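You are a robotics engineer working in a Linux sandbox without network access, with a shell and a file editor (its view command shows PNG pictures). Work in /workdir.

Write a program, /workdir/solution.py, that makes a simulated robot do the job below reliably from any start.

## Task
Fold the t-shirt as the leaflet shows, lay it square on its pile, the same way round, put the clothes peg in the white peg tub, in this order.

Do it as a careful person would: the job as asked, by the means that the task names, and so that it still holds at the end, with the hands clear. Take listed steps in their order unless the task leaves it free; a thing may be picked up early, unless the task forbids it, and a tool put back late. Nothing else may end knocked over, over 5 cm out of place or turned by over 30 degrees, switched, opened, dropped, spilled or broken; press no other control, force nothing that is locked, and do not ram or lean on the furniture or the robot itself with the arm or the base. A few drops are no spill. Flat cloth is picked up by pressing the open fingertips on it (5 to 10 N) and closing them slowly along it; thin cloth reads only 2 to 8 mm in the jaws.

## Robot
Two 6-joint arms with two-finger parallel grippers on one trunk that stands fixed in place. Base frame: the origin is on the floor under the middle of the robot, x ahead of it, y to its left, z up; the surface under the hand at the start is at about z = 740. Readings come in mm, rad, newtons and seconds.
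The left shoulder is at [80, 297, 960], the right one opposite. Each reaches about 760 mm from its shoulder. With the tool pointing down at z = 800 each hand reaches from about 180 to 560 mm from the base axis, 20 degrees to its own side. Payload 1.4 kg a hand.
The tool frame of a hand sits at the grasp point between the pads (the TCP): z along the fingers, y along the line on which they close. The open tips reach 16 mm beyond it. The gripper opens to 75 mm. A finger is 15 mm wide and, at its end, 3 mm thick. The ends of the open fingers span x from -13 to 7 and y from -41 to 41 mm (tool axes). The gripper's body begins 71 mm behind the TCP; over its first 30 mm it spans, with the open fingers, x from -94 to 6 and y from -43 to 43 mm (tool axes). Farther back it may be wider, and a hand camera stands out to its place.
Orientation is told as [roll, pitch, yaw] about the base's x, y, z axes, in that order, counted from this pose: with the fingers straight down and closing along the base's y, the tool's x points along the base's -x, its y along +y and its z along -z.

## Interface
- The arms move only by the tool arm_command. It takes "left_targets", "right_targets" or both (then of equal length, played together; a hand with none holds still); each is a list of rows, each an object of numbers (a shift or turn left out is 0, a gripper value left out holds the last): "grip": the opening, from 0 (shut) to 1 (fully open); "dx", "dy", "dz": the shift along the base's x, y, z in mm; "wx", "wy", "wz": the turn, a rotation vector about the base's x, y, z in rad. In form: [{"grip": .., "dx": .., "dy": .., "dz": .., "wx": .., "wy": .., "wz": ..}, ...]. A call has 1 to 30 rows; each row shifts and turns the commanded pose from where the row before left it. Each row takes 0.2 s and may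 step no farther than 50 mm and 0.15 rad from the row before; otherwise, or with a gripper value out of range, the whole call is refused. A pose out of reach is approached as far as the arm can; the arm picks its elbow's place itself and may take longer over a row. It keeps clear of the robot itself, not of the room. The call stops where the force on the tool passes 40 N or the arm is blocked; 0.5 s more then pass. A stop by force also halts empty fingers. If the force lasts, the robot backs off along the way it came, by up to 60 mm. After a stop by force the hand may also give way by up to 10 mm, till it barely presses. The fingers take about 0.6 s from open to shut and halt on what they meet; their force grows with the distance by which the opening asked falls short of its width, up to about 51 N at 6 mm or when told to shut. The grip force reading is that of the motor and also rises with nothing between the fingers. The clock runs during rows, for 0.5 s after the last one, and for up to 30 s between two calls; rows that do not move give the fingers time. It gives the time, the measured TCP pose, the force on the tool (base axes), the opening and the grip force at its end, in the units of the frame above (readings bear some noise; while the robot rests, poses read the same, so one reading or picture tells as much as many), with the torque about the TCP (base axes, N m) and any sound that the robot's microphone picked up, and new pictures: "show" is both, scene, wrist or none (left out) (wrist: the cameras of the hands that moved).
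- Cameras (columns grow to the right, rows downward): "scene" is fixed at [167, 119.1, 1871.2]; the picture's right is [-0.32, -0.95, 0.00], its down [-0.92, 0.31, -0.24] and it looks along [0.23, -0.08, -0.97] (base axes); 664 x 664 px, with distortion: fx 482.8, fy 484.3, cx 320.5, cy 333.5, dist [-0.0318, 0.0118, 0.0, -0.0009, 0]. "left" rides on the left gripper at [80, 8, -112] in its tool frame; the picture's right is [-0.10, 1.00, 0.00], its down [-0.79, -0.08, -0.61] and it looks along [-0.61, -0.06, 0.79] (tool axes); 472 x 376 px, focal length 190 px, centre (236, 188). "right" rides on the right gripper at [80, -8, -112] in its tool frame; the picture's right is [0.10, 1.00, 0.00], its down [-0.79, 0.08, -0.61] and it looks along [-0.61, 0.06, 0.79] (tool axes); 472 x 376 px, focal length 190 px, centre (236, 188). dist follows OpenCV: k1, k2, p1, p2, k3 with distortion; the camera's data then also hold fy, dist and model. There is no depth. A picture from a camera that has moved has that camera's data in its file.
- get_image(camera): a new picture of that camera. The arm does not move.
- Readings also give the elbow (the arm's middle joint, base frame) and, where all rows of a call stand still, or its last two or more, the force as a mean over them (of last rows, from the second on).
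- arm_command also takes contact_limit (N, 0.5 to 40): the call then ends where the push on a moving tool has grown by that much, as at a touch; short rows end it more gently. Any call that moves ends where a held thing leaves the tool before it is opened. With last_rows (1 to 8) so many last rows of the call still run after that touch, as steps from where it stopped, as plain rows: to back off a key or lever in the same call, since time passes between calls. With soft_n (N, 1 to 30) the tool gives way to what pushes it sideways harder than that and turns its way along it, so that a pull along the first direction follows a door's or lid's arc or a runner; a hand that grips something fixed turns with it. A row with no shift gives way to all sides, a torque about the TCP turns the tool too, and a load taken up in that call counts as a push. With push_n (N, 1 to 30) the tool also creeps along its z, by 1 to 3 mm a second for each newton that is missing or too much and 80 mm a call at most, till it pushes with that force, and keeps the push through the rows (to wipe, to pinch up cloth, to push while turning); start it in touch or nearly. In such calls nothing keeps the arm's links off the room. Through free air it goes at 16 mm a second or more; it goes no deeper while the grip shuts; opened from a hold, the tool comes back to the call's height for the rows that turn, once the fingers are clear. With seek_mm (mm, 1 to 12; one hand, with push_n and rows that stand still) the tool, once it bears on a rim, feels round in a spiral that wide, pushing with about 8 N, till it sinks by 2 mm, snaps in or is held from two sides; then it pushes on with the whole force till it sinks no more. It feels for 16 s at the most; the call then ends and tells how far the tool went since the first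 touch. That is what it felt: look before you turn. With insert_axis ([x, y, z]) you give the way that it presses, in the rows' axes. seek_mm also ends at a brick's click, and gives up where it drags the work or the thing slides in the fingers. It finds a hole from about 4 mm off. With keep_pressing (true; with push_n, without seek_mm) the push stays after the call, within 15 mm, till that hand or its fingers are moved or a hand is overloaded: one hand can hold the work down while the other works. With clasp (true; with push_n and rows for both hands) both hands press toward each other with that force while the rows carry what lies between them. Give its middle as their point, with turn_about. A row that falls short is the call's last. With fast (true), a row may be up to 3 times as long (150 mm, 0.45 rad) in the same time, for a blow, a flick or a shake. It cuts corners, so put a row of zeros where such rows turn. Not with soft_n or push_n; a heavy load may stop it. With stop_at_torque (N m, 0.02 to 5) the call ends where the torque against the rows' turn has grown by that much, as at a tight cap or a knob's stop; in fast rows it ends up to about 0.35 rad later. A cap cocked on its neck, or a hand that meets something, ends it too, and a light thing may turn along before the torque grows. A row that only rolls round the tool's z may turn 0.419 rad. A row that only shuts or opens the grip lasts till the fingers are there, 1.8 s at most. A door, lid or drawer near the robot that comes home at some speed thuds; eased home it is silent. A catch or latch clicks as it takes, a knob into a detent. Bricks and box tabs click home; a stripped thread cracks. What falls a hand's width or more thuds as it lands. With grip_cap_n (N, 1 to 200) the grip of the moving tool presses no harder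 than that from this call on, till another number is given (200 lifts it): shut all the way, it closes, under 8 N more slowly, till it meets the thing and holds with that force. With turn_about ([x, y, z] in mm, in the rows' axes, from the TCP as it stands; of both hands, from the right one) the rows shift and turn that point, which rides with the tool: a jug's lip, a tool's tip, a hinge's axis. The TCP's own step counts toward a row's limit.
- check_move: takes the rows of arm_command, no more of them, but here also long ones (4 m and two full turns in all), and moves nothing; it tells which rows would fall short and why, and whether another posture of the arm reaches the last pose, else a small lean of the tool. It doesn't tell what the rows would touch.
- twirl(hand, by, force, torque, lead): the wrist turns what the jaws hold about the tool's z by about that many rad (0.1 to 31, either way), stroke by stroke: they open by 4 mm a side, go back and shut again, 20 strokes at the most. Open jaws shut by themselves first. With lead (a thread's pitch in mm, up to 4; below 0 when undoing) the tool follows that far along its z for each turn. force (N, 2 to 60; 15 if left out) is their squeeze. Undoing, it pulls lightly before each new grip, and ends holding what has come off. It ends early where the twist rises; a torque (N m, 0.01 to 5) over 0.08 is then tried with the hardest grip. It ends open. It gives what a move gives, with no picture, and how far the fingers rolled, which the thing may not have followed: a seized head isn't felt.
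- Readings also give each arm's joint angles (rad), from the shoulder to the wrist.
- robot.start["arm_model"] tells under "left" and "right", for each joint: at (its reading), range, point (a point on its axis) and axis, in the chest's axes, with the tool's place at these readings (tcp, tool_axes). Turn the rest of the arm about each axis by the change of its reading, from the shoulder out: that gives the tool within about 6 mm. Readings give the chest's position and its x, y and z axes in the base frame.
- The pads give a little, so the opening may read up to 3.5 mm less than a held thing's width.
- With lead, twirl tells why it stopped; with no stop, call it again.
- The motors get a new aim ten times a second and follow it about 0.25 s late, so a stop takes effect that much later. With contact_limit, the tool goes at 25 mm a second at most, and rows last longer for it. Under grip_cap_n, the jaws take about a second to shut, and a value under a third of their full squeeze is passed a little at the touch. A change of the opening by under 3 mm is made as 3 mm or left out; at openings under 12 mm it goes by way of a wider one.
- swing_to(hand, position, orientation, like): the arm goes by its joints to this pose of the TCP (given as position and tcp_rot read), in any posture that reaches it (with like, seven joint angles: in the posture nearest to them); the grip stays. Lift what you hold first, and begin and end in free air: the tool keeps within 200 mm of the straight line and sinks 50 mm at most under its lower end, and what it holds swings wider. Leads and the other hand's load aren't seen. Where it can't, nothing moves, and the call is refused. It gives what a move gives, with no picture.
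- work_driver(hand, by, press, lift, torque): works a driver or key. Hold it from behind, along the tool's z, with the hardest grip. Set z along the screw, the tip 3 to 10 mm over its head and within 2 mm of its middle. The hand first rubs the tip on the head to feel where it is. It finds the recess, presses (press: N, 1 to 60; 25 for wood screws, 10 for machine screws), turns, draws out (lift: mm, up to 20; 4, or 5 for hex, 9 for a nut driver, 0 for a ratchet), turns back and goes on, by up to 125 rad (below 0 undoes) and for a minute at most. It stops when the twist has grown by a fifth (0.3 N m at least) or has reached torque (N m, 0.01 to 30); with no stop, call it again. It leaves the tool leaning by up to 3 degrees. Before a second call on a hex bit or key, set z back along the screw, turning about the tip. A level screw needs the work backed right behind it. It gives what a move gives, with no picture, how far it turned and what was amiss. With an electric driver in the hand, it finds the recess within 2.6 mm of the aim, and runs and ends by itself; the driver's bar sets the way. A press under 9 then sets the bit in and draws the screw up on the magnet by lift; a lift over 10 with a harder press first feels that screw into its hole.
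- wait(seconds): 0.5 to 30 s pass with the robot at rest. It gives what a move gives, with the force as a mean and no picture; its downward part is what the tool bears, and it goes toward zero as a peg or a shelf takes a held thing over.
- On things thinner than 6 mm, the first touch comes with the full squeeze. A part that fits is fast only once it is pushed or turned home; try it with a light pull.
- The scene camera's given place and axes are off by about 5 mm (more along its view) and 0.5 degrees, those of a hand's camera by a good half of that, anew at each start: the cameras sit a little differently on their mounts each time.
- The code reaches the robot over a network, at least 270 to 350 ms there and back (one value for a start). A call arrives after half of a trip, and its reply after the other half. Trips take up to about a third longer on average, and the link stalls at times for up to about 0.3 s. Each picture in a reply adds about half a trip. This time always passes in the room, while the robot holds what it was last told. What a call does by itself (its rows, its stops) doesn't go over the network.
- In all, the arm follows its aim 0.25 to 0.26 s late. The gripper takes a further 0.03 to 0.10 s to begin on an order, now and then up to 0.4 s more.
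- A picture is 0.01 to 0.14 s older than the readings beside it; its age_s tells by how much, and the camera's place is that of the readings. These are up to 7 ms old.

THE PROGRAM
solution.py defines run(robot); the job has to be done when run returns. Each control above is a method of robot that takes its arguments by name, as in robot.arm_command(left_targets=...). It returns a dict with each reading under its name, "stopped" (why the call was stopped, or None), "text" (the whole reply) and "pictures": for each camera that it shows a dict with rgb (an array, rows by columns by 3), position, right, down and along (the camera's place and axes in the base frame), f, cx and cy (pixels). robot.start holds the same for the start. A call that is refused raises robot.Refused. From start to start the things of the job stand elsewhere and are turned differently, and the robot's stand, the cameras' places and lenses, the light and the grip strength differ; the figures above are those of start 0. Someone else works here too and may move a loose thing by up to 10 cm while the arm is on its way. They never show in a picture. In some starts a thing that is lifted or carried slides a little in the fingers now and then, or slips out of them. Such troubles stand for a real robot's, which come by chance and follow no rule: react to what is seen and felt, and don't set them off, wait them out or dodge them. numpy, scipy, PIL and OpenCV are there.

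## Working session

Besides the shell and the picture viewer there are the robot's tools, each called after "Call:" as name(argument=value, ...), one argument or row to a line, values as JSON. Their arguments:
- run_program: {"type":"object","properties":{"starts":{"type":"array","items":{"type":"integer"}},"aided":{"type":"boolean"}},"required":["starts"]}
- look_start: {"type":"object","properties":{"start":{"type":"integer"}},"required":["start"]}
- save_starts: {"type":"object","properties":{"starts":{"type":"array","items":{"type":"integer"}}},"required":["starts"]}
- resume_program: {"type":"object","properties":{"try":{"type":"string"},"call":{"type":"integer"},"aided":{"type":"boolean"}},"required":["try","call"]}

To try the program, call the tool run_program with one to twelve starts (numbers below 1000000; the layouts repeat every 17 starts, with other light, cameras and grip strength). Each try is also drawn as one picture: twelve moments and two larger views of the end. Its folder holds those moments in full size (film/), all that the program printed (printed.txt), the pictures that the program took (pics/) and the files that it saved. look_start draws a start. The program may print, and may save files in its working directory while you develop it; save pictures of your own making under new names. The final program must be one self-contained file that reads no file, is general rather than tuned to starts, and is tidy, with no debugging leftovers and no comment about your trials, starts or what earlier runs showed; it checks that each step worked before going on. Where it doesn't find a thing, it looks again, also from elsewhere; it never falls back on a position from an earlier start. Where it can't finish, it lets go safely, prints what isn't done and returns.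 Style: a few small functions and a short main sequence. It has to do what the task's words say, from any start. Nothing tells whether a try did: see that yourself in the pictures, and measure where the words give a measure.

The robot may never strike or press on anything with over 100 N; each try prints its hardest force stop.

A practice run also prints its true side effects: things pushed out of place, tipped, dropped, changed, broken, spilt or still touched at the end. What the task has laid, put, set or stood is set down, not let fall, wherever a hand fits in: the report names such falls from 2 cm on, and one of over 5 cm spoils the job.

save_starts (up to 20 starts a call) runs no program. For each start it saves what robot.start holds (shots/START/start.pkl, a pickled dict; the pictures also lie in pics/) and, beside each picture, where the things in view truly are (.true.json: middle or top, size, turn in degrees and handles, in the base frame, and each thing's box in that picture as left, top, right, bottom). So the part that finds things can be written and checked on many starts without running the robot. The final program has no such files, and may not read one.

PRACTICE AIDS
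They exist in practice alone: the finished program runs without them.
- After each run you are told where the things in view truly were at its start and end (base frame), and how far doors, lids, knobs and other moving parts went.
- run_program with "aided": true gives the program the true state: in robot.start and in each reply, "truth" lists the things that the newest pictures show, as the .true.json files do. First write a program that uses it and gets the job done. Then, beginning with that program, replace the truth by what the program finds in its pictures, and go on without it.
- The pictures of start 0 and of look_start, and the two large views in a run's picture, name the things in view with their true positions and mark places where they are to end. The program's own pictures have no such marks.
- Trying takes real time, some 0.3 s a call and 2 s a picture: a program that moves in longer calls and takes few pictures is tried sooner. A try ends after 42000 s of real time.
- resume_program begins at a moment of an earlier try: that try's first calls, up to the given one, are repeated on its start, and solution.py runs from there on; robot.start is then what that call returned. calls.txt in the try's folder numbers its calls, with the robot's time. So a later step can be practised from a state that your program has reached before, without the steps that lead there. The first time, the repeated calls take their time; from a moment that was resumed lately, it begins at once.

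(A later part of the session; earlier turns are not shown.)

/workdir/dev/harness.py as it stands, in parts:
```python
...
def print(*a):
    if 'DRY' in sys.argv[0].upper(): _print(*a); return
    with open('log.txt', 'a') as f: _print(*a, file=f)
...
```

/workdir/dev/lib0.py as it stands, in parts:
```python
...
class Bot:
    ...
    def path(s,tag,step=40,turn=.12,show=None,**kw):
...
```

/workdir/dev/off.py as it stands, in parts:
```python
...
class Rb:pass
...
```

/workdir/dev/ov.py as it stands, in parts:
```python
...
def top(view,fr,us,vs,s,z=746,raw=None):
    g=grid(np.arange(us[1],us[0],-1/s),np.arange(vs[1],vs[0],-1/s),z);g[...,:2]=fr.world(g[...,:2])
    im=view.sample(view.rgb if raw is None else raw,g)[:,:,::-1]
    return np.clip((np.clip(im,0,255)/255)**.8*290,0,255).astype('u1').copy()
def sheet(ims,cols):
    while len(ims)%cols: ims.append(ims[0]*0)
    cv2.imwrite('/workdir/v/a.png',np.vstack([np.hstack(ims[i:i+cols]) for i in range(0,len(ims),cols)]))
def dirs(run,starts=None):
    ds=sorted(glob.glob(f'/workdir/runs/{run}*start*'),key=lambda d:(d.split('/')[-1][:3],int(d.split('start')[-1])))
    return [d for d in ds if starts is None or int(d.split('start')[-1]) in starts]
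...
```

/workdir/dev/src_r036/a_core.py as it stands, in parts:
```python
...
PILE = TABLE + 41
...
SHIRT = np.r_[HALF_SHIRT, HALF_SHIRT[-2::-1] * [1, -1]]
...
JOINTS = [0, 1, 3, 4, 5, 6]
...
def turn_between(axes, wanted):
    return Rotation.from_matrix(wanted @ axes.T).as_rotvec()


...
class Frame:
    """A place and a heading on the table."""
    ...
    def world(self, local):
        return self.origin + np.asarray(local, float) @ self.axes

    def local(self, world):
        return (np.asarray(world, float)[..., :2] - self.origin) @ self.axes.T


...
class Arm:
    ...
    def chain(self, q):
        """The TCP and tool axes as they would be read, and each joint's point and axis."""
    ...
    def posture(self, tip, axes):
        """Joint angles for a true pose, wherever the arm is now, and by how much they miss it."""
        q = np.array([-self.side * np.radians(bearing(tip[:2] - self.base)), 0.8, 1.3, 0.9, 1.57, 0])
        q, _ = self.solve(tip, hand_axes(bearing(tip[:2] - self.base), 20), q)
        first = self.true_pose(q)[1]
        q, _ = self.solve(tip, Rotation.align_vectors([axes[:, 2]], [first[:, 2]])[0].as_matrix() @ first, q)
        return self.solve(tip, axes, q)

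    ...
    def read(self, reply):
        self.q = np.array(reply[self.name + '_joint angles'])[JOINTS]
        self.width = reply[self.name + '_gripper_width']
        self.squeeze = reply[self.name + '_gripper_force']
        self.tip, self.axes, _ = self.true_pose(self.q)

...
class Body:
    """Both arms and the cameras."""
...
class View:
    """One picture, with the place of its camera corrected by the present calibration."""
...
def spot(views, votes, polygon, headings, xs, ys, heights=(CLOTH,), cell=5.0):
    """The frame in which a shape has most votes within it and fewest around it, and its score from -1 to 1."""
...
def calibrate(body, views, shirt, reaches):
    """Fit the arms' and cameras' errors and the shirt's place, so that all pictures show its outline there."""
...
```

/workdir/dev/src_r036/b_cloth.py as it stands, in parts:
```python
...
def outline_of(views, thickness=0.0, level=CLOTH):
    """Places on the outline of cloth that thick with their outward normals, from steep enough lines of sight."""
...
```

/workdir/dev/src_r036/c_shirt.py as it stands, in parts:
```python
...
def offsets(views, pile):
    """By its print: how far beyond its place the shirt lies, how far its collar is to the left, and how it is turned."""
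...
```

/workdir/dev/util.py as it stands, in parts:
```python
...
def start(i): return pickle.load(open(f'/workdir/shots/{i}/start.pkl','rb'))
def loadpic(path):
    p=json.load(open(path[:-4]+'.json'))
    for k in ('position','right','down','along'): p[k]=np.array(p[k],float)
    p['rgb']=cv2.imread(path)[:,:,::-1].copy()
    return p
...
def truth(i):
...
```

Call:
run_program(
  starts=[6001,6002,6003,6004,6005,6006,6007,6008,6009,6010,6011,6012],
)

```text
start 6001: the program ran to its end; ended at 361 s after 122 calls; force stops 0; side effects: none; picture: runs/036_start6001/film.png
truly, at the start (base frame, mm): blue club t-shirt middle [434.0, 30.0, 742.0], its own corners (two of the hem, then the upper outer ends) [[174.0, -152.0, 742.0], [174.0, 212.0, 743.0], [561.0, 305.0, 743.0], [561.0, -245.0, 743.0]], the middle of its top edge [658.0, 30.0, 742.0], 100% lying open; clothes peg middle [428.0, -221.0, 748.0], turned 5.0 degrees; white peg tub top [584.0, 408.0, 744.0], turned -105.0 degrees; folded blue t-shirt middle [339.0, 411.0, 771.0], turned -88.0 degrees; folded blue t-shirt middle [350.0, 405.0, 750.0], turned -90.0 degrees; field tray middle [315.0, -397.0, 755.0], turned -90.0 degrees
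truly, at the end (base frame, mm): blue club t-shirt middle [334.0, 404.0, 795.0], its own corners (two of the hem, then the upper outer ends) [[442.0, 452.0, 790.0], [439.0, 384.0, 791.0], [384.0, 456.0, 804.0], [345.0, 334.0, 791.0]], the middle of its top edge [459.0, 402.0, 781.0], 26% lying open; clothes peg middle [598.0, 409.0, 752.0], turned 77.0 degrees; white peg tub top [584.0, 408.0, 744.0], turned -105.0 degrees; folded blue t-shirt middle [339.0, 412.0, 771.0], turned -88.0 degrees; folded blue t-shirt middle [349.0, 405.0, 750.0], turned -90.0 degrees; field tray middle [315.0, -397.0, 755.0], turned -90.0 degrees; landing cloth middle [547.0, -381.0, 769.0], its own corners [[525.0, -363.0, 767.0], [570.0, -483.0, 745.0], [479.0, -280.0, 766.0], [564.0, -322.0, 740.0]], 16% lying open; peg tub middle [584.0, 408.0, 756.0], turned -105.0 degrees

start 6002: the program ran to its end; ended at 358 s after 125 calls; force stops 0; side effects: none; picture: runs/036_start6002/film.png
truly, at the start (base frame, mm): blue club t-shirt middle [434.0, -70.0, 742.0], its own corners (two of the hem, then the upper outer ends) [[174.0, -252.0, 742.0], [174.0, 112.0, 743.0], [561.0, 205.0, 743.0], [561.0, -345.0, 743.0]], the middle of its top edge [658.0, -70.0, 742.0], 100% lying open; clothes peg middle [291.0, -291.0, 748.0], turned 9.0 degrees; white peg tub top [597.0, 289.0, 744.0], turned -90.0 degrees; folded blue t-shirt middle [363.0, 326.0, 771.0], turned -76.0 degrees; folded blue t-shirt middle [377.0, 328.0, 750.0], turned -79.0 degrees; field tray middle [315.0, -497.0, 755.0], turned -90.0 degrees; peg tub middle [597.0, 289.0, 756.0], turned -90.0 degrees; landing cloth middle [547.0, -481.0, 769.0], its own corners [[525.0, -463.0, 767.0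], [570.0, -583.0, 745.0], [479.0, -380.0, 766.0], [564.0, -422.0, 740.0]], 16% lying open
truly, at the end (base frame, mm): blue club t-shirt middle [350.0, 325.0, 795.0], its own corners (two of the hem, then the upper outer ends) [[436.0, 382.0, 786.0], [436.0, 298.0, 794.0], [410.0, 386.0, 805.0], [384.0, 280.0, 796.0]], the middle of its top edge [475.0, 354.0, 783.0], 28% lying open; clothes peg middle [590.0, 292.0, 752.0], turned -91.0 degrees; white peg tub top [596.0, 289.0, 744.0], turned -90.0 degrees; field tray middle [315.0, -497.0, 755.0], turned -90.0 degrees; folded blue t-shirt middle [363.0, 326.0, 771.0], turned -76.0 degrees; folded blue t-shirt middle [377.0, 328.0, 750.0], turned -79.0 degrees; landing cloth middle [547.0, -481.0, 769.0], its own corners [[525.0, -463.0, 767.0], [570.0, -583.0, 745.0], [479.0, -380.0, 766.0], [564.0, -422.0, 740.0]], 16% lying open

start 6003: the program ran to its end; ended at 342 s after 121 calls; force stops 0; side effects: none; picture: runs/036_start6003/film.png
truly, at the start (base frame, mm): blue club t-shirt middle [434.0, -20.0, 742.0], its own corners (two of the hem, then the upper outer ends) [[174.0, -202.0, 742.0], [174.0, 162.0, 743.0], [561.0, 255.0, 743.0], [561.0, -295.0, 743.0]], the middle of its top edge [658.0, -20.0, 742.0], 100% lying open; clothes peg middle [386.0, -232.0, 748.0], turned 17.0 degrees; white peg tub top [566.0, 408.0, 744.0], turned -66.0 degrees; folded blue t-shirt middle [323.0, 381.0, 771.0], turned -100.0 degrees; folded blue t-shirt middle [331.0, 365.0, 750.0], turned -102.0 degrees; field tray middle [315.0, -447.0, 755.0], turned -90.0 degrees; peg tub middle [566.0, 408.0, 756.0], turned -66.0 degrees; landing cloth middle [547.0, -431.0, 769.0], its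 own corners [[525.0, -413.0, 767.0], [570.0, -533.0, 745.0], [479.0, -330.0, 766.0], [564.0, -372.0, 740.0]], 16% lying open
truly, at the end (base frame, mm): blue club t-shirt middle [319.0, 375.0, 796.0], its own corners (two of the hem, then the upper outer ends) [[397.0, 399.0, 803.0], [402.0, 333.0, 791.0], [366.0, 432.0, 818.0], [328.0, 304.0, 800.0]], the middle of its top edge [444.0, 366.0, 778.0], 27% lying open; clothes peg middle [561.0, 410.0, 752.0], turned -67.0 degrees; white peg tub top [564.0, 408.0, 744.0], turned -65.0 degrees; folded blue t-shirt middle [323.0, 381.0, 771.0], turned -100.0 degrees; field tray middle [315.0, -447.0, 755.0], turned -90.0 degrees; folded blue t-shirt middle [331.0, 365.0, 750.0], turned -102.0 degrees; landing cloth middle [547.0, -431.0, 769.0], its own corners [[525.0, -413.0, 767.0], [570.0, -533.0, 745.0], [479.0, -330.0, 766.0], [564.0, -372.0, 740.0]], 16% lying open; peg tub middle [564.0, 408.0, 756.0], turned -65.0 degrees

start 6004: the program ran to its end; ended at 367 s after 122 calls; force stops 0; side effects: none; picture: runs/036_start6004/film.png
truly, at the start (base frame, mm): blue club t-shirt middle [484.0, 80.0, 742.0], its own corners (two of the hem, then the upper outer ends) [[224.0, -102.0, 742.0], [224.0, 262.0, 743.0], [611.0, 355.0, 743.0], [611.0, -195.0, 743.0]], the middle of its top edge [708.0, 80.0, 742.0], 100% lying open; clothes peg middle [397.0, -182.0, 748.0], turned -24.0 degrees; white peg tub top [632.0, 454.0, 744.0], turned -82.0 degrees; folded blue t-shirt middle [375.0, 496.0, 771.0], turned -92.0 degrees; folded blue t-shirt middle [384.0, 486.0, 750.0], turned -95.0 degrees; field tray middle [365.0, -347.0, 755.0], turned -90.0 degrees
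truly, at the end (base frame, mm): blue club t-shirt middle [361.0, 494.0, 796.0], its own corners (two of the hem, then the upper outer ends) [[450.0, 515.0, 791.0], [453.0, 446.0, 798.0], [413.0, 545.0, 812.0], [367.0, 426.0, 791.0]], the middle of its top edge [488.0, 486.0, 783.0], 26% lying open; clothes peg middle [647.0, 455.0, 752.0], turned 92.0 degrees; white peg tub top [631.0, 454.0, 744.0], turned -82.0 degrees; folded blue t-shirt middle [375.0, 496.0, 771.0], turned -92.0 degrees; folded blue t-shirt middle [384.0, 486.0, 750.0], turned -95.0 degrees; field tray middle [365.0, -347.0, 755.0], turned -90.0 degrees

start 6005: the program ran to its end; ended at 424 s after 150 calls; force stops 0; side effects: none; picture: runs/036_start6005/film.png
truly, at the start (base frame, mm): blue club t-shirt middle [434.0, -20.0, 742.0], its own corners (two of the hem, then the upper outer ends) [[174.0, -202.0, 742.0], [174.0, 162.0, 743.0], [561.0, 255.0, 743.0], [561.0, -295.0, 743.0]], the middle of its top edge [658.0, -20.0, 742.0], 100% lying open; clothes peg middle [379.0, -260.0, 748.0], turned 11.0 degrees; white peg tub top [591.0, 393.0, 744.0], turned -83.0 degrees; folded blue t-shirt middle [363.0, 389.0, 771.0], turned -83.0 degrees; folded blue t-shirt middle [377.0, 387.0, 750.0], turned -86.0 degrees; field tray middle [315.0, -447.0, 755.0], turned -90.0 degrees; landing cloth middle [547.0, -431.0, 769.0], its own corners [[525.0, -413.0, 767.0], [570.0, -533.0, 745.0], [479.0, -330.0, 766.0], [564.0, -372.0, 740.0]], 16% lying open
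truly, at the end (base frame, mm): blue club t-shirt middle [354.0, 386.0, 795.0], its own corners (two of the hem, then the upper outer ends) [[451.0, 424.0, 786.0], [457.0, 353.0, 786.0], [395.0, 448.0, 806.0], [383.0, 339.0, 791.0]], the middle of its top edge [481.0, 403.0, 782.0], 27% lying open; clothes peg middle [593.0, 391.0, 753.0], turned 97.0 degrees; white peg tub top [591.0, 393.0, 744.0], turned -83.0 degrees; field tray middle [315.0, -447.0, 755.0], turned -90.0 degrees; folded blue t-shirt middle [363.0, 389.0, 771.0], turned -83.0 degrees; folded blue t-shirt middle [377.0, 387.0, 750.0], turned -86.0 degrees; landing cloth middle [547.0, -431.0, 769.0], its own corners [[525.0, -413.0, 767.0], [570.0, -533.0, 745.0], [479.0, -330.0, 766.0], [564.0, -372.0, 740.0]], 16% lying open; peg tub middle [591.0, 393.0, 756.0], turned -83.0 degrees

start 6006: the program ran to its end; ended at 344 s after 122 calls; force stops 0; side effects: none; picture: runs/036_start6006/film.png
truly, at the start (base frame, mm): blue club t-shirt middle [434.0, 30.0, 742.0], its own corners (two of the hem, then the upper outer ends) [[174.0, -152.0, 742.0], [174.0, 212.0, 743.0], [561.0, 305.0, 743.0], [561.0, -245.0, 743.0]], the middle of its top edge [658.0, 30.0, 742.0], 100% lying open; clothes peg middle [405.0, -200.0, 748.0], turned -17.0 degrees; white peg tub top [559.0, 431.0, 744.0], turned -118.0 degrees; folded blue t-shirt middle [316.0, 416.0, 771.0], turned -93.0 degrees; folded blue t-shirt middle [325.0, 405.0, 750.0], turned -95.0 degrees; peg tub middle [559.0, 431.0, 756.0], turned -118.0 degrees; field tray middle [315.0, -397.0, 755.0], turned -90.0 degrees; landing cloth middle [547.0, -381.0, 769.0], its own corners [[525.0, -363.0, 767.0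], [570.0, -483.0, 745.0], [479.0, -280.0, 766.0], [564.0, -322.0, 740.0]], 16% lying open
truly, at the end (base frame, mm): blue club t-shirt middle [307.0, 419.0, 794.0], its own corners (two of the hem, then the upper outer ends) [[416.0, 447.0, 790.0], [401.0, 359.0, 786.0], [342.0, 482.0, 797.0], [333.0, 363.0, 800.0]], the middle of its top edge [437.0, 423.0, 779.0], 27% lying open; clothes peg middle [564.0, 432.0, 752.0], turned 64.0 degrees; white peg tub top [558.0, 432.0, 744.0], turned -118.0 degrees; folded blue t-shirt middle [316.0, 416.0, 771.0], turned -93.0 degrees; folded blue t-shirt middle [325.0, 405.0, 750.0], turned -95.0 degrees; field tray middle [315.0, -397.0, 755.0], turned -90.0 degrees; landing cloth middle [547.0, -381.0, 769.0], its own corners [[525.0, -363.0, 767.0], [570.0, -483.0, 745.0], [479.0, -280.0, 766.0], [564.0, -322.0, 740.0]], 16% lying open; peg tub middle [558.0, 432.0, 756.0], turned -118.0 degrees

start 6007: the program ran to its end; ended at 395 s after 127 calls; force stops 0; side effects: none; picture: runs/036_start6007/film.png
truly, at the start (base frame, mm): blue club t-shirt middle [434.0, 80.0, 742.0], its own corners (two of the hem, then the upper outer ends) [[174.0, -102.0, 742.0], [174.0, 262.0, 743.0], [561.0, 355.0, 743.0], [561.0, -195.0, 743.0]], the middle of its top edge [658.0, 80.0, 742.0], 100% lying open; clothes peg middle [346.0, -184.0, 748.0], turned 1.0 degrees; white peg tub top [533.0, 503.0, 744.0], turned -107.0 degrees; field tray middle [315.0, -347.0, 755.0], turned -90.0 degrees; folded blue t-shirt middle [309.0, 500.0, 771.0], turned -88.0 degrees; folded blue t-shirt middle [319.0, 494.0, 750.0], turned -90.0 degrees
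truly, at the end (base frame, mm): blue club t-shirt middle [307.0, 503.0, 795.0], its own corners (two of the hem, then the upper outer ends) [[391.0, 587.0, 786.0], [402.0, 465.0, 786.0], [362.0, 553.0, 806.0], [335.0, 459.0, 797.0]], the middle of its top edge [433.0, 511.0, 774.0], 28% lying open; clothes peg middle [546.0, 503.0, 752.0], turned 73.0 degrees; white peg tub top [533.0, 503.0, 744.0], turned -107.0 degrees; folded blue t-shirt middle [308.0, 500.0, 771.0], turned -88.0 degrees; folded blue t-shirt middle [319.0, 494.0, 750.0], turned -90.0 degrees; field tray middle [315.0, -347.0, 755.0], turned -90.0 degrees; peg tub middle [533.0, 503.0, 756.0], turned -107.0 degrees; landing cloth middle [547.0, -331.0, 769.0], its own corners [[525.0, -313.0, 767.0], [570.0, -433.0, 745.0], [479.0, -230.0, 766.0], [564.0, -272.0, 740.0]], 16% lying open

start 6008: the program ran to its end; ended at 368 s after 126 calls; force stops 0; side effects: none; picture: runs/036_start6008/film.png
truly, at the start (base frame, mm): blue club t-shirt middle [434.0, -120.0, 742.0], its own corners (two of the hem, then the upper outer ends) [[174.0, -302.0, 742.0], [174.0, 62.0, 743.0], [561.0, 155.0, 743.0], [561.0, -395.0, 743.0]], the middle of its top edge [658.0, -120.0, 742.0], 100% lying open; clothes peg middle [346.0, -375.0, 748.0], turned -15.0 degrees; white peg tub top [602.0, 287.0, 744.0], turned -93.0 degrees; field tray middle [315.0, -547.0, 755.0], turned -90.0 degrees; landing cloth middle [547.0, -531.0, 769.0], its own corners [[525.0, -513.0, 767.0], [570.0, -633.0, 745.0], [479.0, -430.0, 766.0], [564.0, -472.0, 740.0]], 16% lying open; folded blue t-shirt middle [374.0, 308.0, 771.0], turned -89.0 degrees; folded blue t-shirt middle [383.0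, 301.0, 750.0], turned -91.0 degrees
truly, at the end (base frame, mm): blue club t-shirt middle [367.0, 306.0, 796.0], its own corners (two of the hem, then the upper outer ends) [[459.0, 321.0, 791.0], [443.0, 281.0, 794.0], [397.0, 380.0, 806.0], [395.0, 228.0, 801.0]], the middle of its top edge [498.0, 302.0, 775.0], 25% lying open; clothes peg middle [603.0, 289.0, 752.0], turned -93.0 degrees; white peg tub top [602.0, 287.0, 744.0], turned -93.0 degrees; field tray middle [315.0, -547.0, 755.0], turned -90.0 degrees; folded blue t-shirt middle [374.0, 308.0, 771.0], turned -89.0 degrees; folded blue t-shirt middle [383.0, 301.0, 750.0], turned -91.0 degrees; landing cloth middle [547.0, -531.0, 769.0], its own corners [[525.0, -513.0, 767.0], [570.0, -633.0, 745.0], [479.0, -430.0, 766.0], [564.0, -472.0, 740.0]], 16% lying open

start 6009: the program ran to its end; ended at 366 s after 128 calls; force stops 0; side effects: none; picture: runs/036_start6009/film.png
truly, at the start (base frame, mm): blue club t-shirt middle [434.0, -70.0, 742.0], its own corners (two of the hem, then the upper outer ends) [[174.0, -252.0, 742.0], [174.0, 112.0, 743.0], [561.0, 205.0, 743.0], [561.0, -345.0, 743.0]], the middle of its top edge [658.0, -70.0, 742.0], 100% lying open; clothes peg middle [333.0, -308.0, 748.0], turned 8.0 degrees; white peg tub top [597.0, 306.0, 744.0], turned -83.0 degrees; folded blue t-shirt middle [383.0, 349.0, 771.0], turned -88.0 degrees; folded blue t-shirt middle [392.0, 342.0, 750.0], turned -91.0 degrees; peg tub middle [597.0, 306.0, 756.0], turned -83.0 degrees; field tray middle [315.0, -497.0, 755.0], turned -90.0 degrees
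truly, at the end (base frame, mm): blue club t-shirt middle [372.0, 347.0, 795.0], its own corners (two of the hem, then the upper outer ends) [[461.0, 382.0, 789.0], [462.0, 290.0, 792.0], [427.0, 387.0, 795.0], [398.0, 288.0, 799.0]], the middle of its top edge [505.0, 349.0, 782.0], 28% lying open; clothes peg middle [591.0, 307.0, 752.0], turned -85.0 degrees; white peg tub top [597.0, 306.0, 744.0], turned -83.0 degrees; field tray middle [315.0, -497.0, 755.0], turned -90.0 degrees; folded blue t-shirt middle [383.0, 349.0, 771.0], turned -88.0 degrees; folded blue t-shirt middle [392.0, 342.0, 750.0], turned -91.0 degrees; landing cloth middle [547.0, -481.0, 769.0], its own corners [[525.0, -463.0, 767.0], [570.0, -583.0, 745.0], [479.0, -380.0, 766.0], [564.0, -422.0, 740.0]], 16% lying open

start 6010: the program ran to its end; ended at 363 s after 130 calls; force stops 1, the hardest at 40 N; side effects: none; picture: runs/036_start6010/film.png
truly, at the start (base frame, mm): blue club t-shirt middle [434.0, -70.0, 742.0], its own corners (two of the hem, then the upper outer ends) [[174.0, -252.0, 742.0], [174.0, 112.0, 743.0], [561.0, 205.0, 743.0], [561.0, -345.0, 743.0]], the middle of its top edge [658.0, -70.0, 742.0], 100% lying open; clothes peg middle [323.0, -333.0, 748.0], turned -2.0 degrees; white peg tub top [588.0, 283.0, 744.0], turned -96.0 degrees; folded blue t-shirt middle [369.0, 339.0, 771.0], turned -84.0 degrees; folded blue t-shirt middle [383.0, 336.0, 750.0], turned -87.0 degrees; field tray middle [315.0, -497.0, 755.0], turned -90.0 degrees; peg tub middle [588.0, 283.0, 756.0], turned -96.0 degrees; landing cloth middle [547.0, -481.0, 769.0], its own corners [[525.0, -463.0, 767.0], [570.0, -583.0, 745.0], [479.0,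 -380.0, 766.0], [564.0, -422.0, 740.0]], 16% lying open
truly, at the end (base frame, mm): blue club t-shirt middle [356.0, 340.0, 797.0], its own corners (two of the hem, then the upper outer ends) [[446.0, 411.0, 784.0], [436.0, 279.0, 791.0], [417.0, 377.0, 812.0], [397.0, 304.0, 795.0]], the middle of its top edge [483.0, 353.0, 783.0], 28% lying open; clothes peg middle [588.0, 289.0, 752.0], turned 85.0 degrees; white peg tub top [588.0, 283.0, 744.0], turned -96.0 degrees; field tray middle [315.0, -497.0, 755.0], turned -90.0 degrees; folded blue t-shirt middle [369.0, 339.0, 771.0], turned -84.0 degrees; folded blue t-shirt middle [383.0, 336.0, 750.0], turned -87.0 degrees; landing cloth middle [547.0, -481.0, 769.0], its own corners [[525.0, -463.0, 767.0], [570.0, -583.0, 745.0], [479.0, -380.0, 766.0], [564.0, -422.0, 740.0]], 16% lying open

start 6011: the program ran to its end; ended at 382 s after 136 calls; force stops 0; side effects: none; picture: runs/036_start6011/film.png
truly, at the start (base frame, mm): blue club t-shirt middle [434.0, 30.0, 742.0], its own corners (two of the hem, then the upper outer ends) [[174.0, -152.0, 742.0], [174.0, 212.0, 743.0], [561.0, 305.0, 743.0], [561.0, -245.0, 743.0]], the middle of its top edge [658.0, 30.0, 742.0], 100% lying open; clothes peg middle [322.0, -224.0, 748.0], turned 3.0 degrees; white peg tub top [562.0, 449.0, 744.0], turned -59.0 degrees; folded blue t-shirt middle [319.0, 402.0, 771.0], turned -86.0 degrees; folded blue t-shirt middle [333.0, 398.0, 750.0], turned -88.0 degrees; peg tub middle [562.0, 449.0, 756.0], turned -59.0 degrees; field tray middle [315.0, -397.0, 755.0], turned -90.0 degrees
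truly, at the end (base frame, mm): blue club t-shirt middle [308.0, 398.0, 795.0], its own corners (two of the hem, then the upper outer ends) [[400.0, 447.0, 789.0], [399.0, 358.0, 789.0], [353.0, 456.0, 815.0], [347.0, 351.0, 792.0]], the middle of its top edge [436.0, 404.0, 783.0], 29% lying open; clothes peg middle [556.0, 453.0, 752.0], turned -60.0 degrees; white peg tub top [562.0, 449.0, 744.0], turned -59.0 degrees; field tray middle [315.0, -397.0, 755.0], turned -90.0 degrees; folded blue t-shirt middle [333.0, 398.0, 750.0], turned -88.0 degrees; landing cloth middle [547.0, -381.0, 769.0], its own corners [[525.0, -363.0, 767.0], [570.0, -483.0, 745.0], [479.0, -280.0, 766.0], [564.0, -322.0, 740.0]], 16% lying open; peg tub middle [562.0, 449.0, 756.0], turned -59.0 degrees

start 6012: the program ran to its end; ended at 354 s after 124 calls; force stops 0; side effects: none; picture: runs/036_start6012/film.png
truly, at the start (base frame, mm): blue club t-shirt middle [434.0, -20.0, 742.0], its own corners (two of the hem, then the upper outer ends) [[174.0, -202.0, 742.0], [174.0, 162.0, 743.0], [561.0, 255.0, 743.0], [561.0, -295.0, 743.0]], the middle of its top edge [658.0, -20.0, 742.0], 100% lying open; clothes peg middle [399.0, -231.0, 748.0], turned -13.0 degrees; white peg tub top [587.0, 365.0, 744.0], turned -90.0 degrees; folded blue t-shirt middle [378.0, 400.0, 771.0], turned -88.0 degrees; folded blue t-shirt middle [388.0, 393.0, 750.0], turned -91.0 degrees; field tray middle [315.0, -447.0, 755.0], turned -90.0 degrees; peg tub middle [587.0, 365.0, 756.0], turned -90.0 degrees; landing cloth middle [547.0, -431.0, 769.0], its own corners [[525.0, -413.0, 767.0], [570.0, -533.0, 745.0], [479.0, -330.0, 766.0], [564.0, -372.0,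 740.0]], 16% lying open
truly, at the end (base frame, mm): blue club t-shirt middle [374.0, 403.0, 794.0], its own corners (two of the hem, then the upper outer ends) [[468.0, 433.0, 795.0], [476.0, 356.0, 785.0], [427.0, 463.0, 813.0], [395.0, 347.0, 790.0]], the middle of its top edge [502.0, 408.0, 776.0], 27% lying open; clothes peg middle [587.0, 365.0, 752.0], turned 89.0 degrees; white peg tub top [587.0, 365.0, 744.0], turned -90.0 degrees; field tray middle [315.0, -447.0, 755.0], turned -90.0 degrees; folded blue t-shirt middle [378.0, 400.0, 771.0], turned -89.0 degrees; folded blue t-shirt middle [388.0, 393.0, 750.0], turned -91.0 degrees; landing cloth middle [547.0, -431.0, 769.0], its own corners [[525.0, -413.0, 767.0], [570.0, -533.0, 745.0], [479.0, -330.0, 766.0], [564.0, -372.0, 740.0]], 16% lying open; peg tub middle [587.0, 365.0, 756.0], turned -90.0 degrees
```

```bash
cd /workdir; for d in runs/036_*; do echo "$d: [$(cat $d/printed.txt | head -3)] pics $(ls $d/pics/*.png | wc -l)"; done; ls runs/036_start6001 runs/036_start6001/pics runs/036_start6001/film | head -120; tail -45 runs/036_start6001/calls.txt | cut -c1-200; cat dev/off.py
```

```text
runs/036_start6001: [] pics 59
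runs/036_start6002: [] pics 59
runs/036_start6003: [] pics 59
runs/036_start6004: [] pics 59
runs/036_start6005: [] pics 69
runs/036_start6006: [] pics 59
runs/036_start6007: [] pics 63
runs/036_start6008: [] pics 60
runs/036_start6009: [] pics 59
runs/036_start6010: [] pics 59
runs/036_start6011: [] pics 67
runs/036_start6012: [] pics 62
runs/036_start6001:
calls.txt
film
film.png
pics
printed.txt
solution.py

runs/036_start6001/film:
00_0s.png
01_23s.png
02_49s.png
03_71s.png
04_91s.png
05_110s.png
06_144s.png
07_174s.png
08_213s.png
09_250s.png
10_314s.png
11_361s.png

runs/036_start6001/pics:
000_left.json
000_left.png
000_right.json
000_right.png
000_scene.json
000_scene.png
001_left.json
001_left.png
001_right.json
001_right.png
002_left.json
002_left.png
002_right.json
002_right.png
004_left.json
004_left.png
004_right.json
004_right.png
005_left.json
005_left.png
005_right.json
005_right.png
007_left.json
007_left.png
007_right.json
007_right.png
020_left.json
020_left.png
031_left.json
031_left.png
031_right.json
031_right.png
033_left.json
033_left.png
033_right.json
033_right.png
046_right.json
046_right.png
057_left.json
057_left.png
057_right.json
057_right.png
058_left.json
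058_left.png
058_right.json
058_right.png
060_left.json
060_left.png
060_right.json
060_right.png
067_left.json
067_left.png
067_right.json
067_right.png
068_left.json
068_left.png
068_right.json
068_right.png
069_left.json
069_left.png
069_right.json
069_right.png
079_left.json
079_left.png
079_right.json
079_right.png
083_left.json
083_left.png
083_right.json
083_right.png
085_left.json
085_left.png
085_right.json
085_right.png
097_left.json
097_left.png
097_right.json
097_right.png
098_left.json
098_left.png
098_right.json
098_right.png
101_left.json
101_left.png
102_left.json
102_left.png
103_left.json
103_left.png
115_left.json
115_left.png
115_right.json
115_right.png
121_left.json
121_left.png
123_left.json
123_left.png
124_left.json
78 239.4 s arm_command
79 241.5 s arm_command
80 243.2 s arm_command
81 245.6 s arm_command
82 248.9 s arm_command
83 250.4 s arm_command
84 253.4 s arm_command
85 257.3 s arm_command
86 262.5 s arm_command
87 265.9 s arm_command
88 267.6 s arm_command
89 270.8 s arm_command
90 277.4 s arm_command
91 281.6 s arm_command
92 284.1 s arm_command
93 286.4 s arm_command
94 288.8 s arm_command
95 291.8 s arm_command
96 294.5 s arm_command
97 297.4 s arm_command
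98 299.8 s arm_command
99 301.9 s arm_command
100 303.6 s arm_command
101 306.1 s arm_command
102 307.7 s arm_command
103 310.4 s arm_command
104 312.1 s arm_command
105 314.2 s arm_command
106 315.9 s arm_command
107 318.6 s arm_command
108 322.8 s arm_command
109 326.8 s arm_command
110 329.9 s arm_command
111 332.4 s arm_command
112 334.4 s arm_command
113 336.2 s arm_command
114 338.7 s arm_command
115 340.6 s arm_command
116 345.0 s arm_command
117 347.1 s arm_command
118 349.3 s arm_command
119 351.0 s arm_command
120 353.9 s arm_command
121 357.9 s arm_command
122 360.6 s arm_command
"offline namespace with the whole program"
import sys,glob;sys.path.insert(0,'/workdir/dev')
exec(''.join(open(f).read() for f in sorted(glob.glob('/workdir/src/[a-z]_*.py'))))
import pickle,util
from ov import load,dirs,top,sheet
np.set_printoptions(precision=1,suppress=True,linewidth=170)
class Rb:pass
def body_at(d,e,last=None):
    i=int(d.split('start')[-1]);r=Rb();r.start=util.start(i if glob.glob(f'/workdir/shots/{i}') else i%17);b=Body(r);last=last or e
    for a in b.arms:a.error=last['arms'][a.name]['error'];a.read(e['rep'])
    b.scene_error=last['scene_error']
    b.reply=dict(e['rep'],pictures={c:dict(p,rgb=cv2.imread(p['file'])[:,:,::-1]) for c,p in e['pics'].items()})
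    return b
def conv(d,L):
    i=int(d.split('start')[-1])%17;t0=util.truth(i)['blue club t-shirt'];sh=Frame(*[e['notes']['shirt0'] for e in L if 'shirt0' in e.get('notes',{})][0])
    T=Frame((t0['own_corners'][0][0],t0['neck'][1]),0);return lambda p:sh.world(T.local(p))
```

```bash
cd /workdir; cat runs/036_start6001/pics/123_left.json; echo; cat dev/util.py dev/ov.py; for d in runs/036_*; do echo "$d: $(ls $d/pics/*.png | sed 's/.*\///;s/.png//;s/_left/l/;s/_right/r/' | awk -F'[lr_]' '$1+0>=95' | tr '\n' ' ')"; done; cmp solution.py runs/036_start6001/solution.py && echo same
```

```text
{"position": [318.8, 425.3, 1124.6], "right": [0.0682, 0.9955, 0.0657], "down": [0.6526, -0.0942, 0.7519], "along": [0.7547, -0.0084, -0.656], "f": 189.9, "cx": 236.0, "cy": 188.0, "age_s": 0.029}
import pickle,json,glob,numpy as np,cv2
from scipy.spatial.transform import Rotation as Rot
np.set_printoptions(precision=1,suppress=True,linewidth=160)
def start(i): return pickle.load(open(f'/workdir/shots/{i}/start.pkl','rb'))
def loadpic(path):
    p=json.load(open(path[:-4]+'.json'))
    for k in ('position','right','down','along'): p[k]=np.array(p[k],float)
    p['rgb']=cv2.imread(path)[:,:,::-1].copy()
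    return p
def K(p): return np.array([[p['f'],0,p['cx']],[0,p.get('fy',p['f']),p['cy']],[0,0,1.]])
def Rm(p): return np.array([p['right'],p['down'],p['along']],float)
def ray(p,uv):
    uv=np.asarray(uv,float).reshape(-1,1,2)
    n=cv2.undistortPoints(uv,K(p),np.array(p.get('dist',np.zeros(5)),float)).reshape(-1,2)
    return np.c_[n,np.ones(len(n))]@Rm(p)
def onplane(p,uv,z):
    d=ray(p,uv); o=np.array(p['position'])
    return o+d*((z-o[2])/d[:,2])[:,None]
def proj(p,X):
    c=(np.asarray(X,float)-p['position'])@Rm(p).T
    z=np.where(c[...,2]>1,c[...,2],np.nan)
    x,y=c[...,0]/z,c[...,1]/z
    k1,k2,p1,p2,k3=p.get('dist',np.zeros(5))
    r2=x*x+y*y; g=1+r2*(k1+r2*(k2+r2*k3))
    xd=x*g+2*p1*x*y+p2*(r2+2*x*x); yd=y*g+p1*(r2+2*y*y)+2*p2*x*y
    return np.stack([p['f']*xd+p['cx'],p.get('fy',p['f'])*yd+p['cy']],-1)
def ortho(p,z=742,x=(100,800),y=(-500,650),s=1.0,grid=True):
    xs=np.arange(x[1],x[0],-1/s); ys=np.arange(y[1],y[0],-1/s)
    X,Y=np.meshgrid(xs,ys,indexing='ij')
    uv=np.nan_to_num(proj(p,np.stack([X,Y,X*0+z],-1)),nan=-10).astype('f4')
    im=cv2.remap(p['rgb'][:,:,::-1].copy(),uv[...,0],uv[...,1],cv2.INTER_CUBIC)
    if grid:
        ov=im.copy()
        for gx in range(int(np.ceil(x[0]/50))*50,int(x[1]),50):
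            r=int((x[1]-gx)*s); cv2.line(ov,(0,r),(im.shape[1],r),(255,255,255),1)
            if gx%100==0: cv2.putText(im,str(gx),(0,r),0,.4,(0,255,255),1);cv2.putText(ov,str(gx),(0,r),0,.4,(0,255,255),1)
        for gy in range(int(np.ceil(y[0]/50))*50,int(y[1]),50):
            c=int((y[1]-gy)*s); cv2.line(ov,(c,0),(c,im.shape[0]),(255,255,255),1)
            if gy%100==0: cv2.putText(im,str(gy),(c,12),0,.4,(0,255,255),1);cv2.putText(ov,str(gy),(c,12),0,.4,(0,255,255),1)
        im=cv2.addWeighted(im,.8,ov,.2,0)
    return im
def tri(obs):
    A=np.zeros((3,3));b=np.zeros(3)
    for p,uv in obs:
        d=ray(p,uv)[0];d/=np.linalg.norm(d);M=np.eye(3)-np.outer(d,d);A+=M;b+=M@p['position']
    return np.linalg.solve(A,b)
def truth(i):
    th={}
    for f in sorted(glob.glob(f'/workdir/shots/{i}/pics/*.true.json')):
        for t in json.load(open(f))['things']:
            n=t['name']
            if 'folded' in n: n='pile' if t['centre'][2]>760 else 'pile0'
            th[n]=t
    return th
"ov.py RUN step cols scale [starts]: top-down scene views in the shirt frame, for each start of a round; step = index among scene pictures of parked arms"
import sys,glob,pickle,cv2,numpy as np
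sys.path.insert(0,'/workdir/src');sys.path.insert(0,'/workdir/dev')
from a_core import *
import util
class Rb:pass
def load(d):
    L=pickle.load(open(d+'/log.pkl','rb'));files={c:sorted(glob.glob(f'{d}/pics/*_{c}.png')) for c in('scene','left','right')}
    for c in files:
        need=sum(c in e['pics'] for e in L);k=len(files[c])-need
        for e in L:
            if c in e['pics']: e['pics'][c]['file']=files[c][k] if 0<=k<len(files[c]) else None;k+=1
    return L
def body_at(d,e,last=None):
    i=int(d.split('start')[-1]);r=Rb();r.start=util.start(i if glob.glob(f'/workdir/shots/{i}') else i%17);b=Body(r);last=last or e
    for a in b.arms:a.error=last['arms'][a.name]['error'];a.read(e['rep'])
    b.scene_error=last['scene_error']
    b.reply=dict(e['rep'],pictures={c:dict(p,rgb=cv2.imread(p['file'])[:,:,::-1]) for c,p in e['pics'].items()})
    return b
def top(view,fr,us,vs,s,z=746,raw=None):
    g=grid(np.arange(us[1],us[0],-1/s),np.arange(vs[1],vs[0],-1/s),z);g[...,:2]=fr.world(g[...,:2])
    im=view.sample(view.rgb if raw is None else raw,g)[:,:,::-1]
    return np.clip((np.clip(im,0,255)/255)**.8*290,0,255).astype('u1').copy()
def sheet(ims,cols):
    while len(ims)%cols: ims.append(ims[0]*0)
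    cv2.imwrite('/workdir/v/a.png',np.vstack([np.hstack(ims[i:i+cols]) for i in range(0,len(ims),cols)]))
def dirs(run,starts=None):
    ds=sorted(glob.glob(f'/workdir/runs/{run}*start*'),key=lambda d:(d.split('/')[-1][:3],int(d.split('start')[-1])))
    return [d for d in ds if starts is None or int(d.split('start')[-1]) in starts]
if __name__=='__main__':
    run,steps,cols,s=sys.argv[1],[int(x) for x in sys.argv[2].split(',')],int(sys.argv[3]),float(sys.argv[4]);ims=[]
    vs=eval(sys.argv[6]) if len(sys.argv)>6 else (-220,220)
    for d in dirs(run,eval(sys.argv[5]) if len(sys.argv)>5 else None):
        L=load(d);E=[e for e in L if 'shirt' in e.get('notes',{})];fr=Frame(*E[0]['notes']['shirt'])
        for k in steps:
            e=E[min(k,len(E)-1)];b=body_at(d,e);v=[v for v in b.views() if v.arm is None][0]
            im=top(v,fr,(-30,520),vs,s,raw=b.reply['pictures']['scene']['rgb'])
            for y in(-104,104):
                for u in range(0,500,20):cv2.circle(im,(int((vs[1]-y)*s),int((520-u)*s)),1,(0,0,255),-1)
            cv2.putText(im,d.split('start')[-1]+':'+str(k),(3,18),0,.6,(0,0,255),2);ims.append(im)
    sheet(ims,cols)
runs/036_start6001: 097l 097r 098l 098r 101l 102l 103l 115l 115r 121l 123l 124l 125l 127r 128r 130r 136r 142l 143l 144l 151l 156l 
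runs/036_start6002: 099l 099r 100l 100r 103l 104l 105l 119l 119r 125l 127l 128l 129l 131r 132r 134r 140r 146l 147l 148l 155l 160l 
runs/036_start6003: 096l 096r 098l 099l 101l 115l 115r 121l 122l 123l 125l 127r 128r 129r 136r 142l 143l 144l 151l 155l 
runs/036_start6004: 096l 096r 098l 098r 100l 101l 103l 115l 115r 122l 123l 125l 126l 128r 129r 130r 137r 143l 144l 145l 152l 156l 
runs/036_start6005: 096l 096r 097l 097r 100l 101l 102l 114l 114r 120l 122l 123l 124l 126r 127r 129r 135r 141l 142l 143l 150l 152r 154r 160r 161r 162r 169r 175l 176l 177l 184l 188l 
runs/036_start6006: 097l 097r 098l 098r 101l 102l 103l 115l 115r 121l 123l 124l 125l 127r 128r 130r 136r 142l 143l 144l 151l 156l 
runs/036_start6007: 098l 098r 099l 099r 102l 103l 104l 116l 116r 121l 121r 127l 128l 129l 131l 132l 133l 135r 136r 137r 144r 150l 151l 152l 159l 163l 
runs/036_start6008: 098l 098r 100l 100r 102l 103l 105l 119l 119r 125l 126l 127l 129l 130l 132r 133r 134r 141r 147l 148l 149l 157l 162l 
runs/036_start6009: 095l 095r 105l 105r 106l 106r 108l 110l 111l 123l 123r 129l 130l 131l 132l 134r 136r 137r 144r 149l 150l 152l 158l 163l 
runs/036_start6010: 095l 095r 096l 096r 105l 105r 106l 106r 108l 110l 111l 125l 125r 131l 132l 133l 135l 137r 138r 139r 146r 152l 153l 154l 161l 165l 
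runs/036_start6011: 098l 098r 099l 099r 102l 103l 104l 117l 117r 124l 125l 126l 127l 128l 130l 132r 133r 134r 135r 137r 138r 144r 150l 151l 153l 159l 160l 162l 168l 173l 
runs/036_start6012: 095l 095r 097l 098l 100l 114l 114r 120l 122l 123l 124l 126r 127r 129r 130r 131r 132r 139r 145l 146l 147l 154l 158l 
same
```

Call:
save_starts(
  starts=[6001,6002,6003,6004,6005,6006,6007,6008,6009,6010,6011,6012],
)

```text
shots/6001: start.pkl, pics/000_scene.true.json, pics/000_right.true.json, pics/000_left.true.json
shots/6002: start.pkl, pics/000_scene.true.json, pics/000_right.true.json, pics/000_left.true.json
shots/6003: start.pkl, pics/000_scene.true.json, pics/000_right.true.json, pics/000_left.true.json
shots/6004: start.pkl, pics/000_scene.true.json, pics/000_right.true.json, pics/000_left.true.json
shots/6005: start.pkl, pics/000_scene.true.json, pics/000_right.true.json, pics/000_left.true.json
shots/6006: start.pkl, pics/000_scene.true.json, pics/000_right.true.json, pics/000_left.true.json
shots/6007: start.pkl, pics/000_scene.true.json, pics/000_right.true.json, pics/000_left.true.json
shots/6008: start.pkl, pics/000_scene.true.json, pics/000_right.true.json, pics/000_left.true.json
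shots/6009: start.pkl, pics/000_scene.true.json, pics/000_right.true.json, pics/000_left.true.json
shots/6010: start.pkl, pics/000_scene.true.json, pics/000_right.true.json, pics/000_left.true.json
shots/6011: start.pkl, pics/000_scene.true.json, pics/000_right.true.json, pics/000_left.true.json
shots/6012: start.pkl, pics/000_scene.true.json, pics/000_right.true.json, pics/000_left.true.json
```

```bash
cd /workdir; cat > dev/cl.py <<'E'
"cl.py R: measure the laid shirts of a clean run from its pictures alone"
import sys,os;sys.path.insert(0,'/workdir/dev')
from off import *
from scipy.optimize import least_squares
US=np.arange(-105,106,15);VS=np.arange(-90,91,15)
def axes_of(p): return Rotation.from_matrix(np.array([p[k] for k in('right','down','along')],float).T).as_matrix()
def view_of(b,start,path):
    p=util.loadpic(path);name=path[:-4].split('_')[-1]
    if name=='scene': return View(b,p,None)
    arm=getattr(b,name);p0=start['pictures'][name];t0,a0=arm.chain(np.array(start[name+'_joint angles'])[JOINTS])[:2]
    off,rel=a0.T@(np.array(p0['position'])-t0),a0.T@axes_of(p0)
    A=axes_of(p)@rel.T;T=p['position']-A@off
    q0=arm.posture(T+A@[0,0,16],A)[0]
    arm.q=least_squares(lambda q:np.r_[arm.chain(q)[0]-T,200*turn_between(arm.chain(q)[1],A)],q0).x
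    return View(b,p,arm)
def side(views,fr,th,lv):
    p,n=outline_of(views,th,lv);p=fr.local(p);n=n@fr.axes.T
    S=np.array([[np.median(s*p[m,1]) if (m:=(s*n[:,1]>.6)&(abs(p[:,0]-u)<8)&(abs(s*p[:,1]-105)<45)).sum()>2 else np.nan for u in US] for s in(1,-1)])
    E=np.array([[np.median(s*p[m,0]) if (m:=(s*n[:,0]>.6)&(abs(p[:,1]-v)<8)&(abs(s*p[:,0]-118)<45)).sum()>2 else np.nan for v in VS] for s in(1,-1)])
    return S,E
def load_clean(d):
    s=int(d.split('start')[-1]);r=Rb();r.start=util.start(s);b=Body(r)
    fs=sorted(glob.glob(d+'/pics/*.png'));G={}
    for f in fs:G.setdefault(os.path.basename(f)[:3],[]).append(f)
    G=list(G.values());V=lambda g:[view_of(b,r.start,f) for f in g]
    views=V(G[0]);shirt,_=spot(views,View.cloth_votes,SHIRT,(0,-8,8),(110,350),(-330,330))
    shirt,_=calibrate(b,views,shirt,[40,30,25,20,15,10,7,5,3])
    for g in G[1:6]:
        views+=V(g);shirt,_=calibrate(b,views,shirt,[15,10,6,4,3,2,2])
    pairs=[k for k,g in enumerate(G) if len(g)==2];last=pairs[-1];first=last
    while first-1 in pairs:first-=1
    t0=util.truth(s%17)['blue club t-shirt'];T=Frame((t0['own_corners'][0][0],t0['neck'][1]),0);t=util.truth(s%17)['pile']
    true=Frame(shirt.world(T.local(t['centre'])),t['yaw']+90+shirt.heading)
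    return s,true,V(G[first-2])+V(G[first-1]),[V(G[k]) for k in range(first,last+1)],V(G[last+1])+V(G[last+2]),G
if __name__=='__main__':
  ims=[]
  for d in dirs(sys.argv[1]):
    s,pile,before,lays,after,G=load_clean(d)
    S0,E0=side(before,pile,6,PILE-12);S,E=side(after,pile,10,PILE+4);o=offsets(after[:1],pile)
    print(s,'lays',len(lays),'pile sides',np.nanmedian(S0,1).round(),'| laid median',np.nanmedian(S,1).round(),'max',np.nanmax(S,1).round(),'out',(np.nanmax(S,1)-np.nanmedian(S,1)).round(),
          'at',US[np.nanargmax(S,1)],'| ends',np.nanmedian(E,1).round(),'offs',o and np.round(o))
    for v in after:
        im=top(v,pile,(-160,160),(-150,150),1.0,PILE+15)
        cv2.rectangle(im,(150-107,160-122),(150+107,160+122),(0,0,255));cv2.putText(im,str(s),(3,18),0,.6,(0,0,255),2);ims.append(im)
  sheet(ims,6)
E
sleep 5; ls shots | tr '\n' ' '
```

```text
0 1 10 1003 1004 1005 1006 1007 1008 1009 1010 1013 1016 1017 1018 107 108 11 12 120 128 13 133 14 15 16 18 2 20 21 22 23 24 25 26 27 28 29 3 30 31 32 33 34 36 37 4 40 47 5 5001 5004 5011 5018 5021 5028 5035 5052 5069 5086 5103 5120 6 6001 6002 6003 6004 6005 6006 6007 6008 6009 6010 6011 6012 7 8 9 
```

```bash
cd /workdir; time python dev/cl.py 036 2>&1 | grep -v "WARN\|Warn\|nanm"
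```

```text
6001 lays 1 pile sides [ 97. 104.] | laid median [ 92. 107.] max [ 94. 110.] out [2. 4.] at [-75  90] | ends [116. 117.] offs [  6. -17.  -2.]
6002 lays 1 pile sides [ 98. 100.] | laid median [103.  98.] max [106. 103.] out [3. 5.] at [-105   60] | ends [105. 134.] offs [-2. -4. -2.]
6003 lays 1 pile sides [ 96. 105.] | laid median [ 90. 106.] max [ 95. 111.] out [5. 5.] at [  60 -105] | ends [110. 119.] offs [11. -6.  2.]
6004 lays 1 pile sides [ 97. 104.] | laid median [ 94. 101.] max [101. 105.] out [7. 3.] at [-90  75] | ends [111.  nan] offs [ 4. -9. -2.]
6005 lays 1 pile sides [ 94. 103.] | laid median [ 93. 105.] max [ 99. 107.] out [6. 2.] at [-90  30] | ends [110. 120.] offs [ 3. -6.  0.]
6006 lays 1 pile sides [ 95. 106.] | laid median [ 99. 101.] max [103. 112.] out [ 4. 10.] at [  75 -105] | ends [113. 119.] offs [6. 5. 4.]
6007 lays 2 pile sides [ 94. 106.] | laid median [ 99. 102.] max [110. 106.] out [11.  5.] at [  60 -105] | ends [114. 117.] offs [14. -4.  0.]
6008 lays 1 pile sides [ 97. 100.] | laid median [95. 94.] max [101.  97.] out [6. 3.] at [ -75 -105] | ends [110. 124.] offs [ 7. -7. -2.]
6009 lays 1 pile sides [ 95. 104.] | laid median [ 98. 103.] max [101. 111.] out [3. 7.] at [-90  60] | ends [112. 127.] offs [ 2. -7. -2.]
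6010 lays 1 pile sides [ 99. 101.] | laid median [105.  98.] max [107. 106.] out [2. 8.] at [45 45] | ends [108. 124.] offs [3. 1. 0.]
6011 lays 1 pile sides [ 96. 104.] | laid median [ 96. 111.] max [ 98. 113.] out [3. 2.] at [-105   15] | ends [109. 129.] offs [  0. -14.  -2.]
6012 lays 1 pile sides [ 95. 104.] | laid median [95. 98.] max [108. 102.] out [13.  4.] at [-105   75] | ends [115. 118.] offs [12.  2.  0.]
real	0m52.281s
user	1m4.056s
sys	0m0.852s
```

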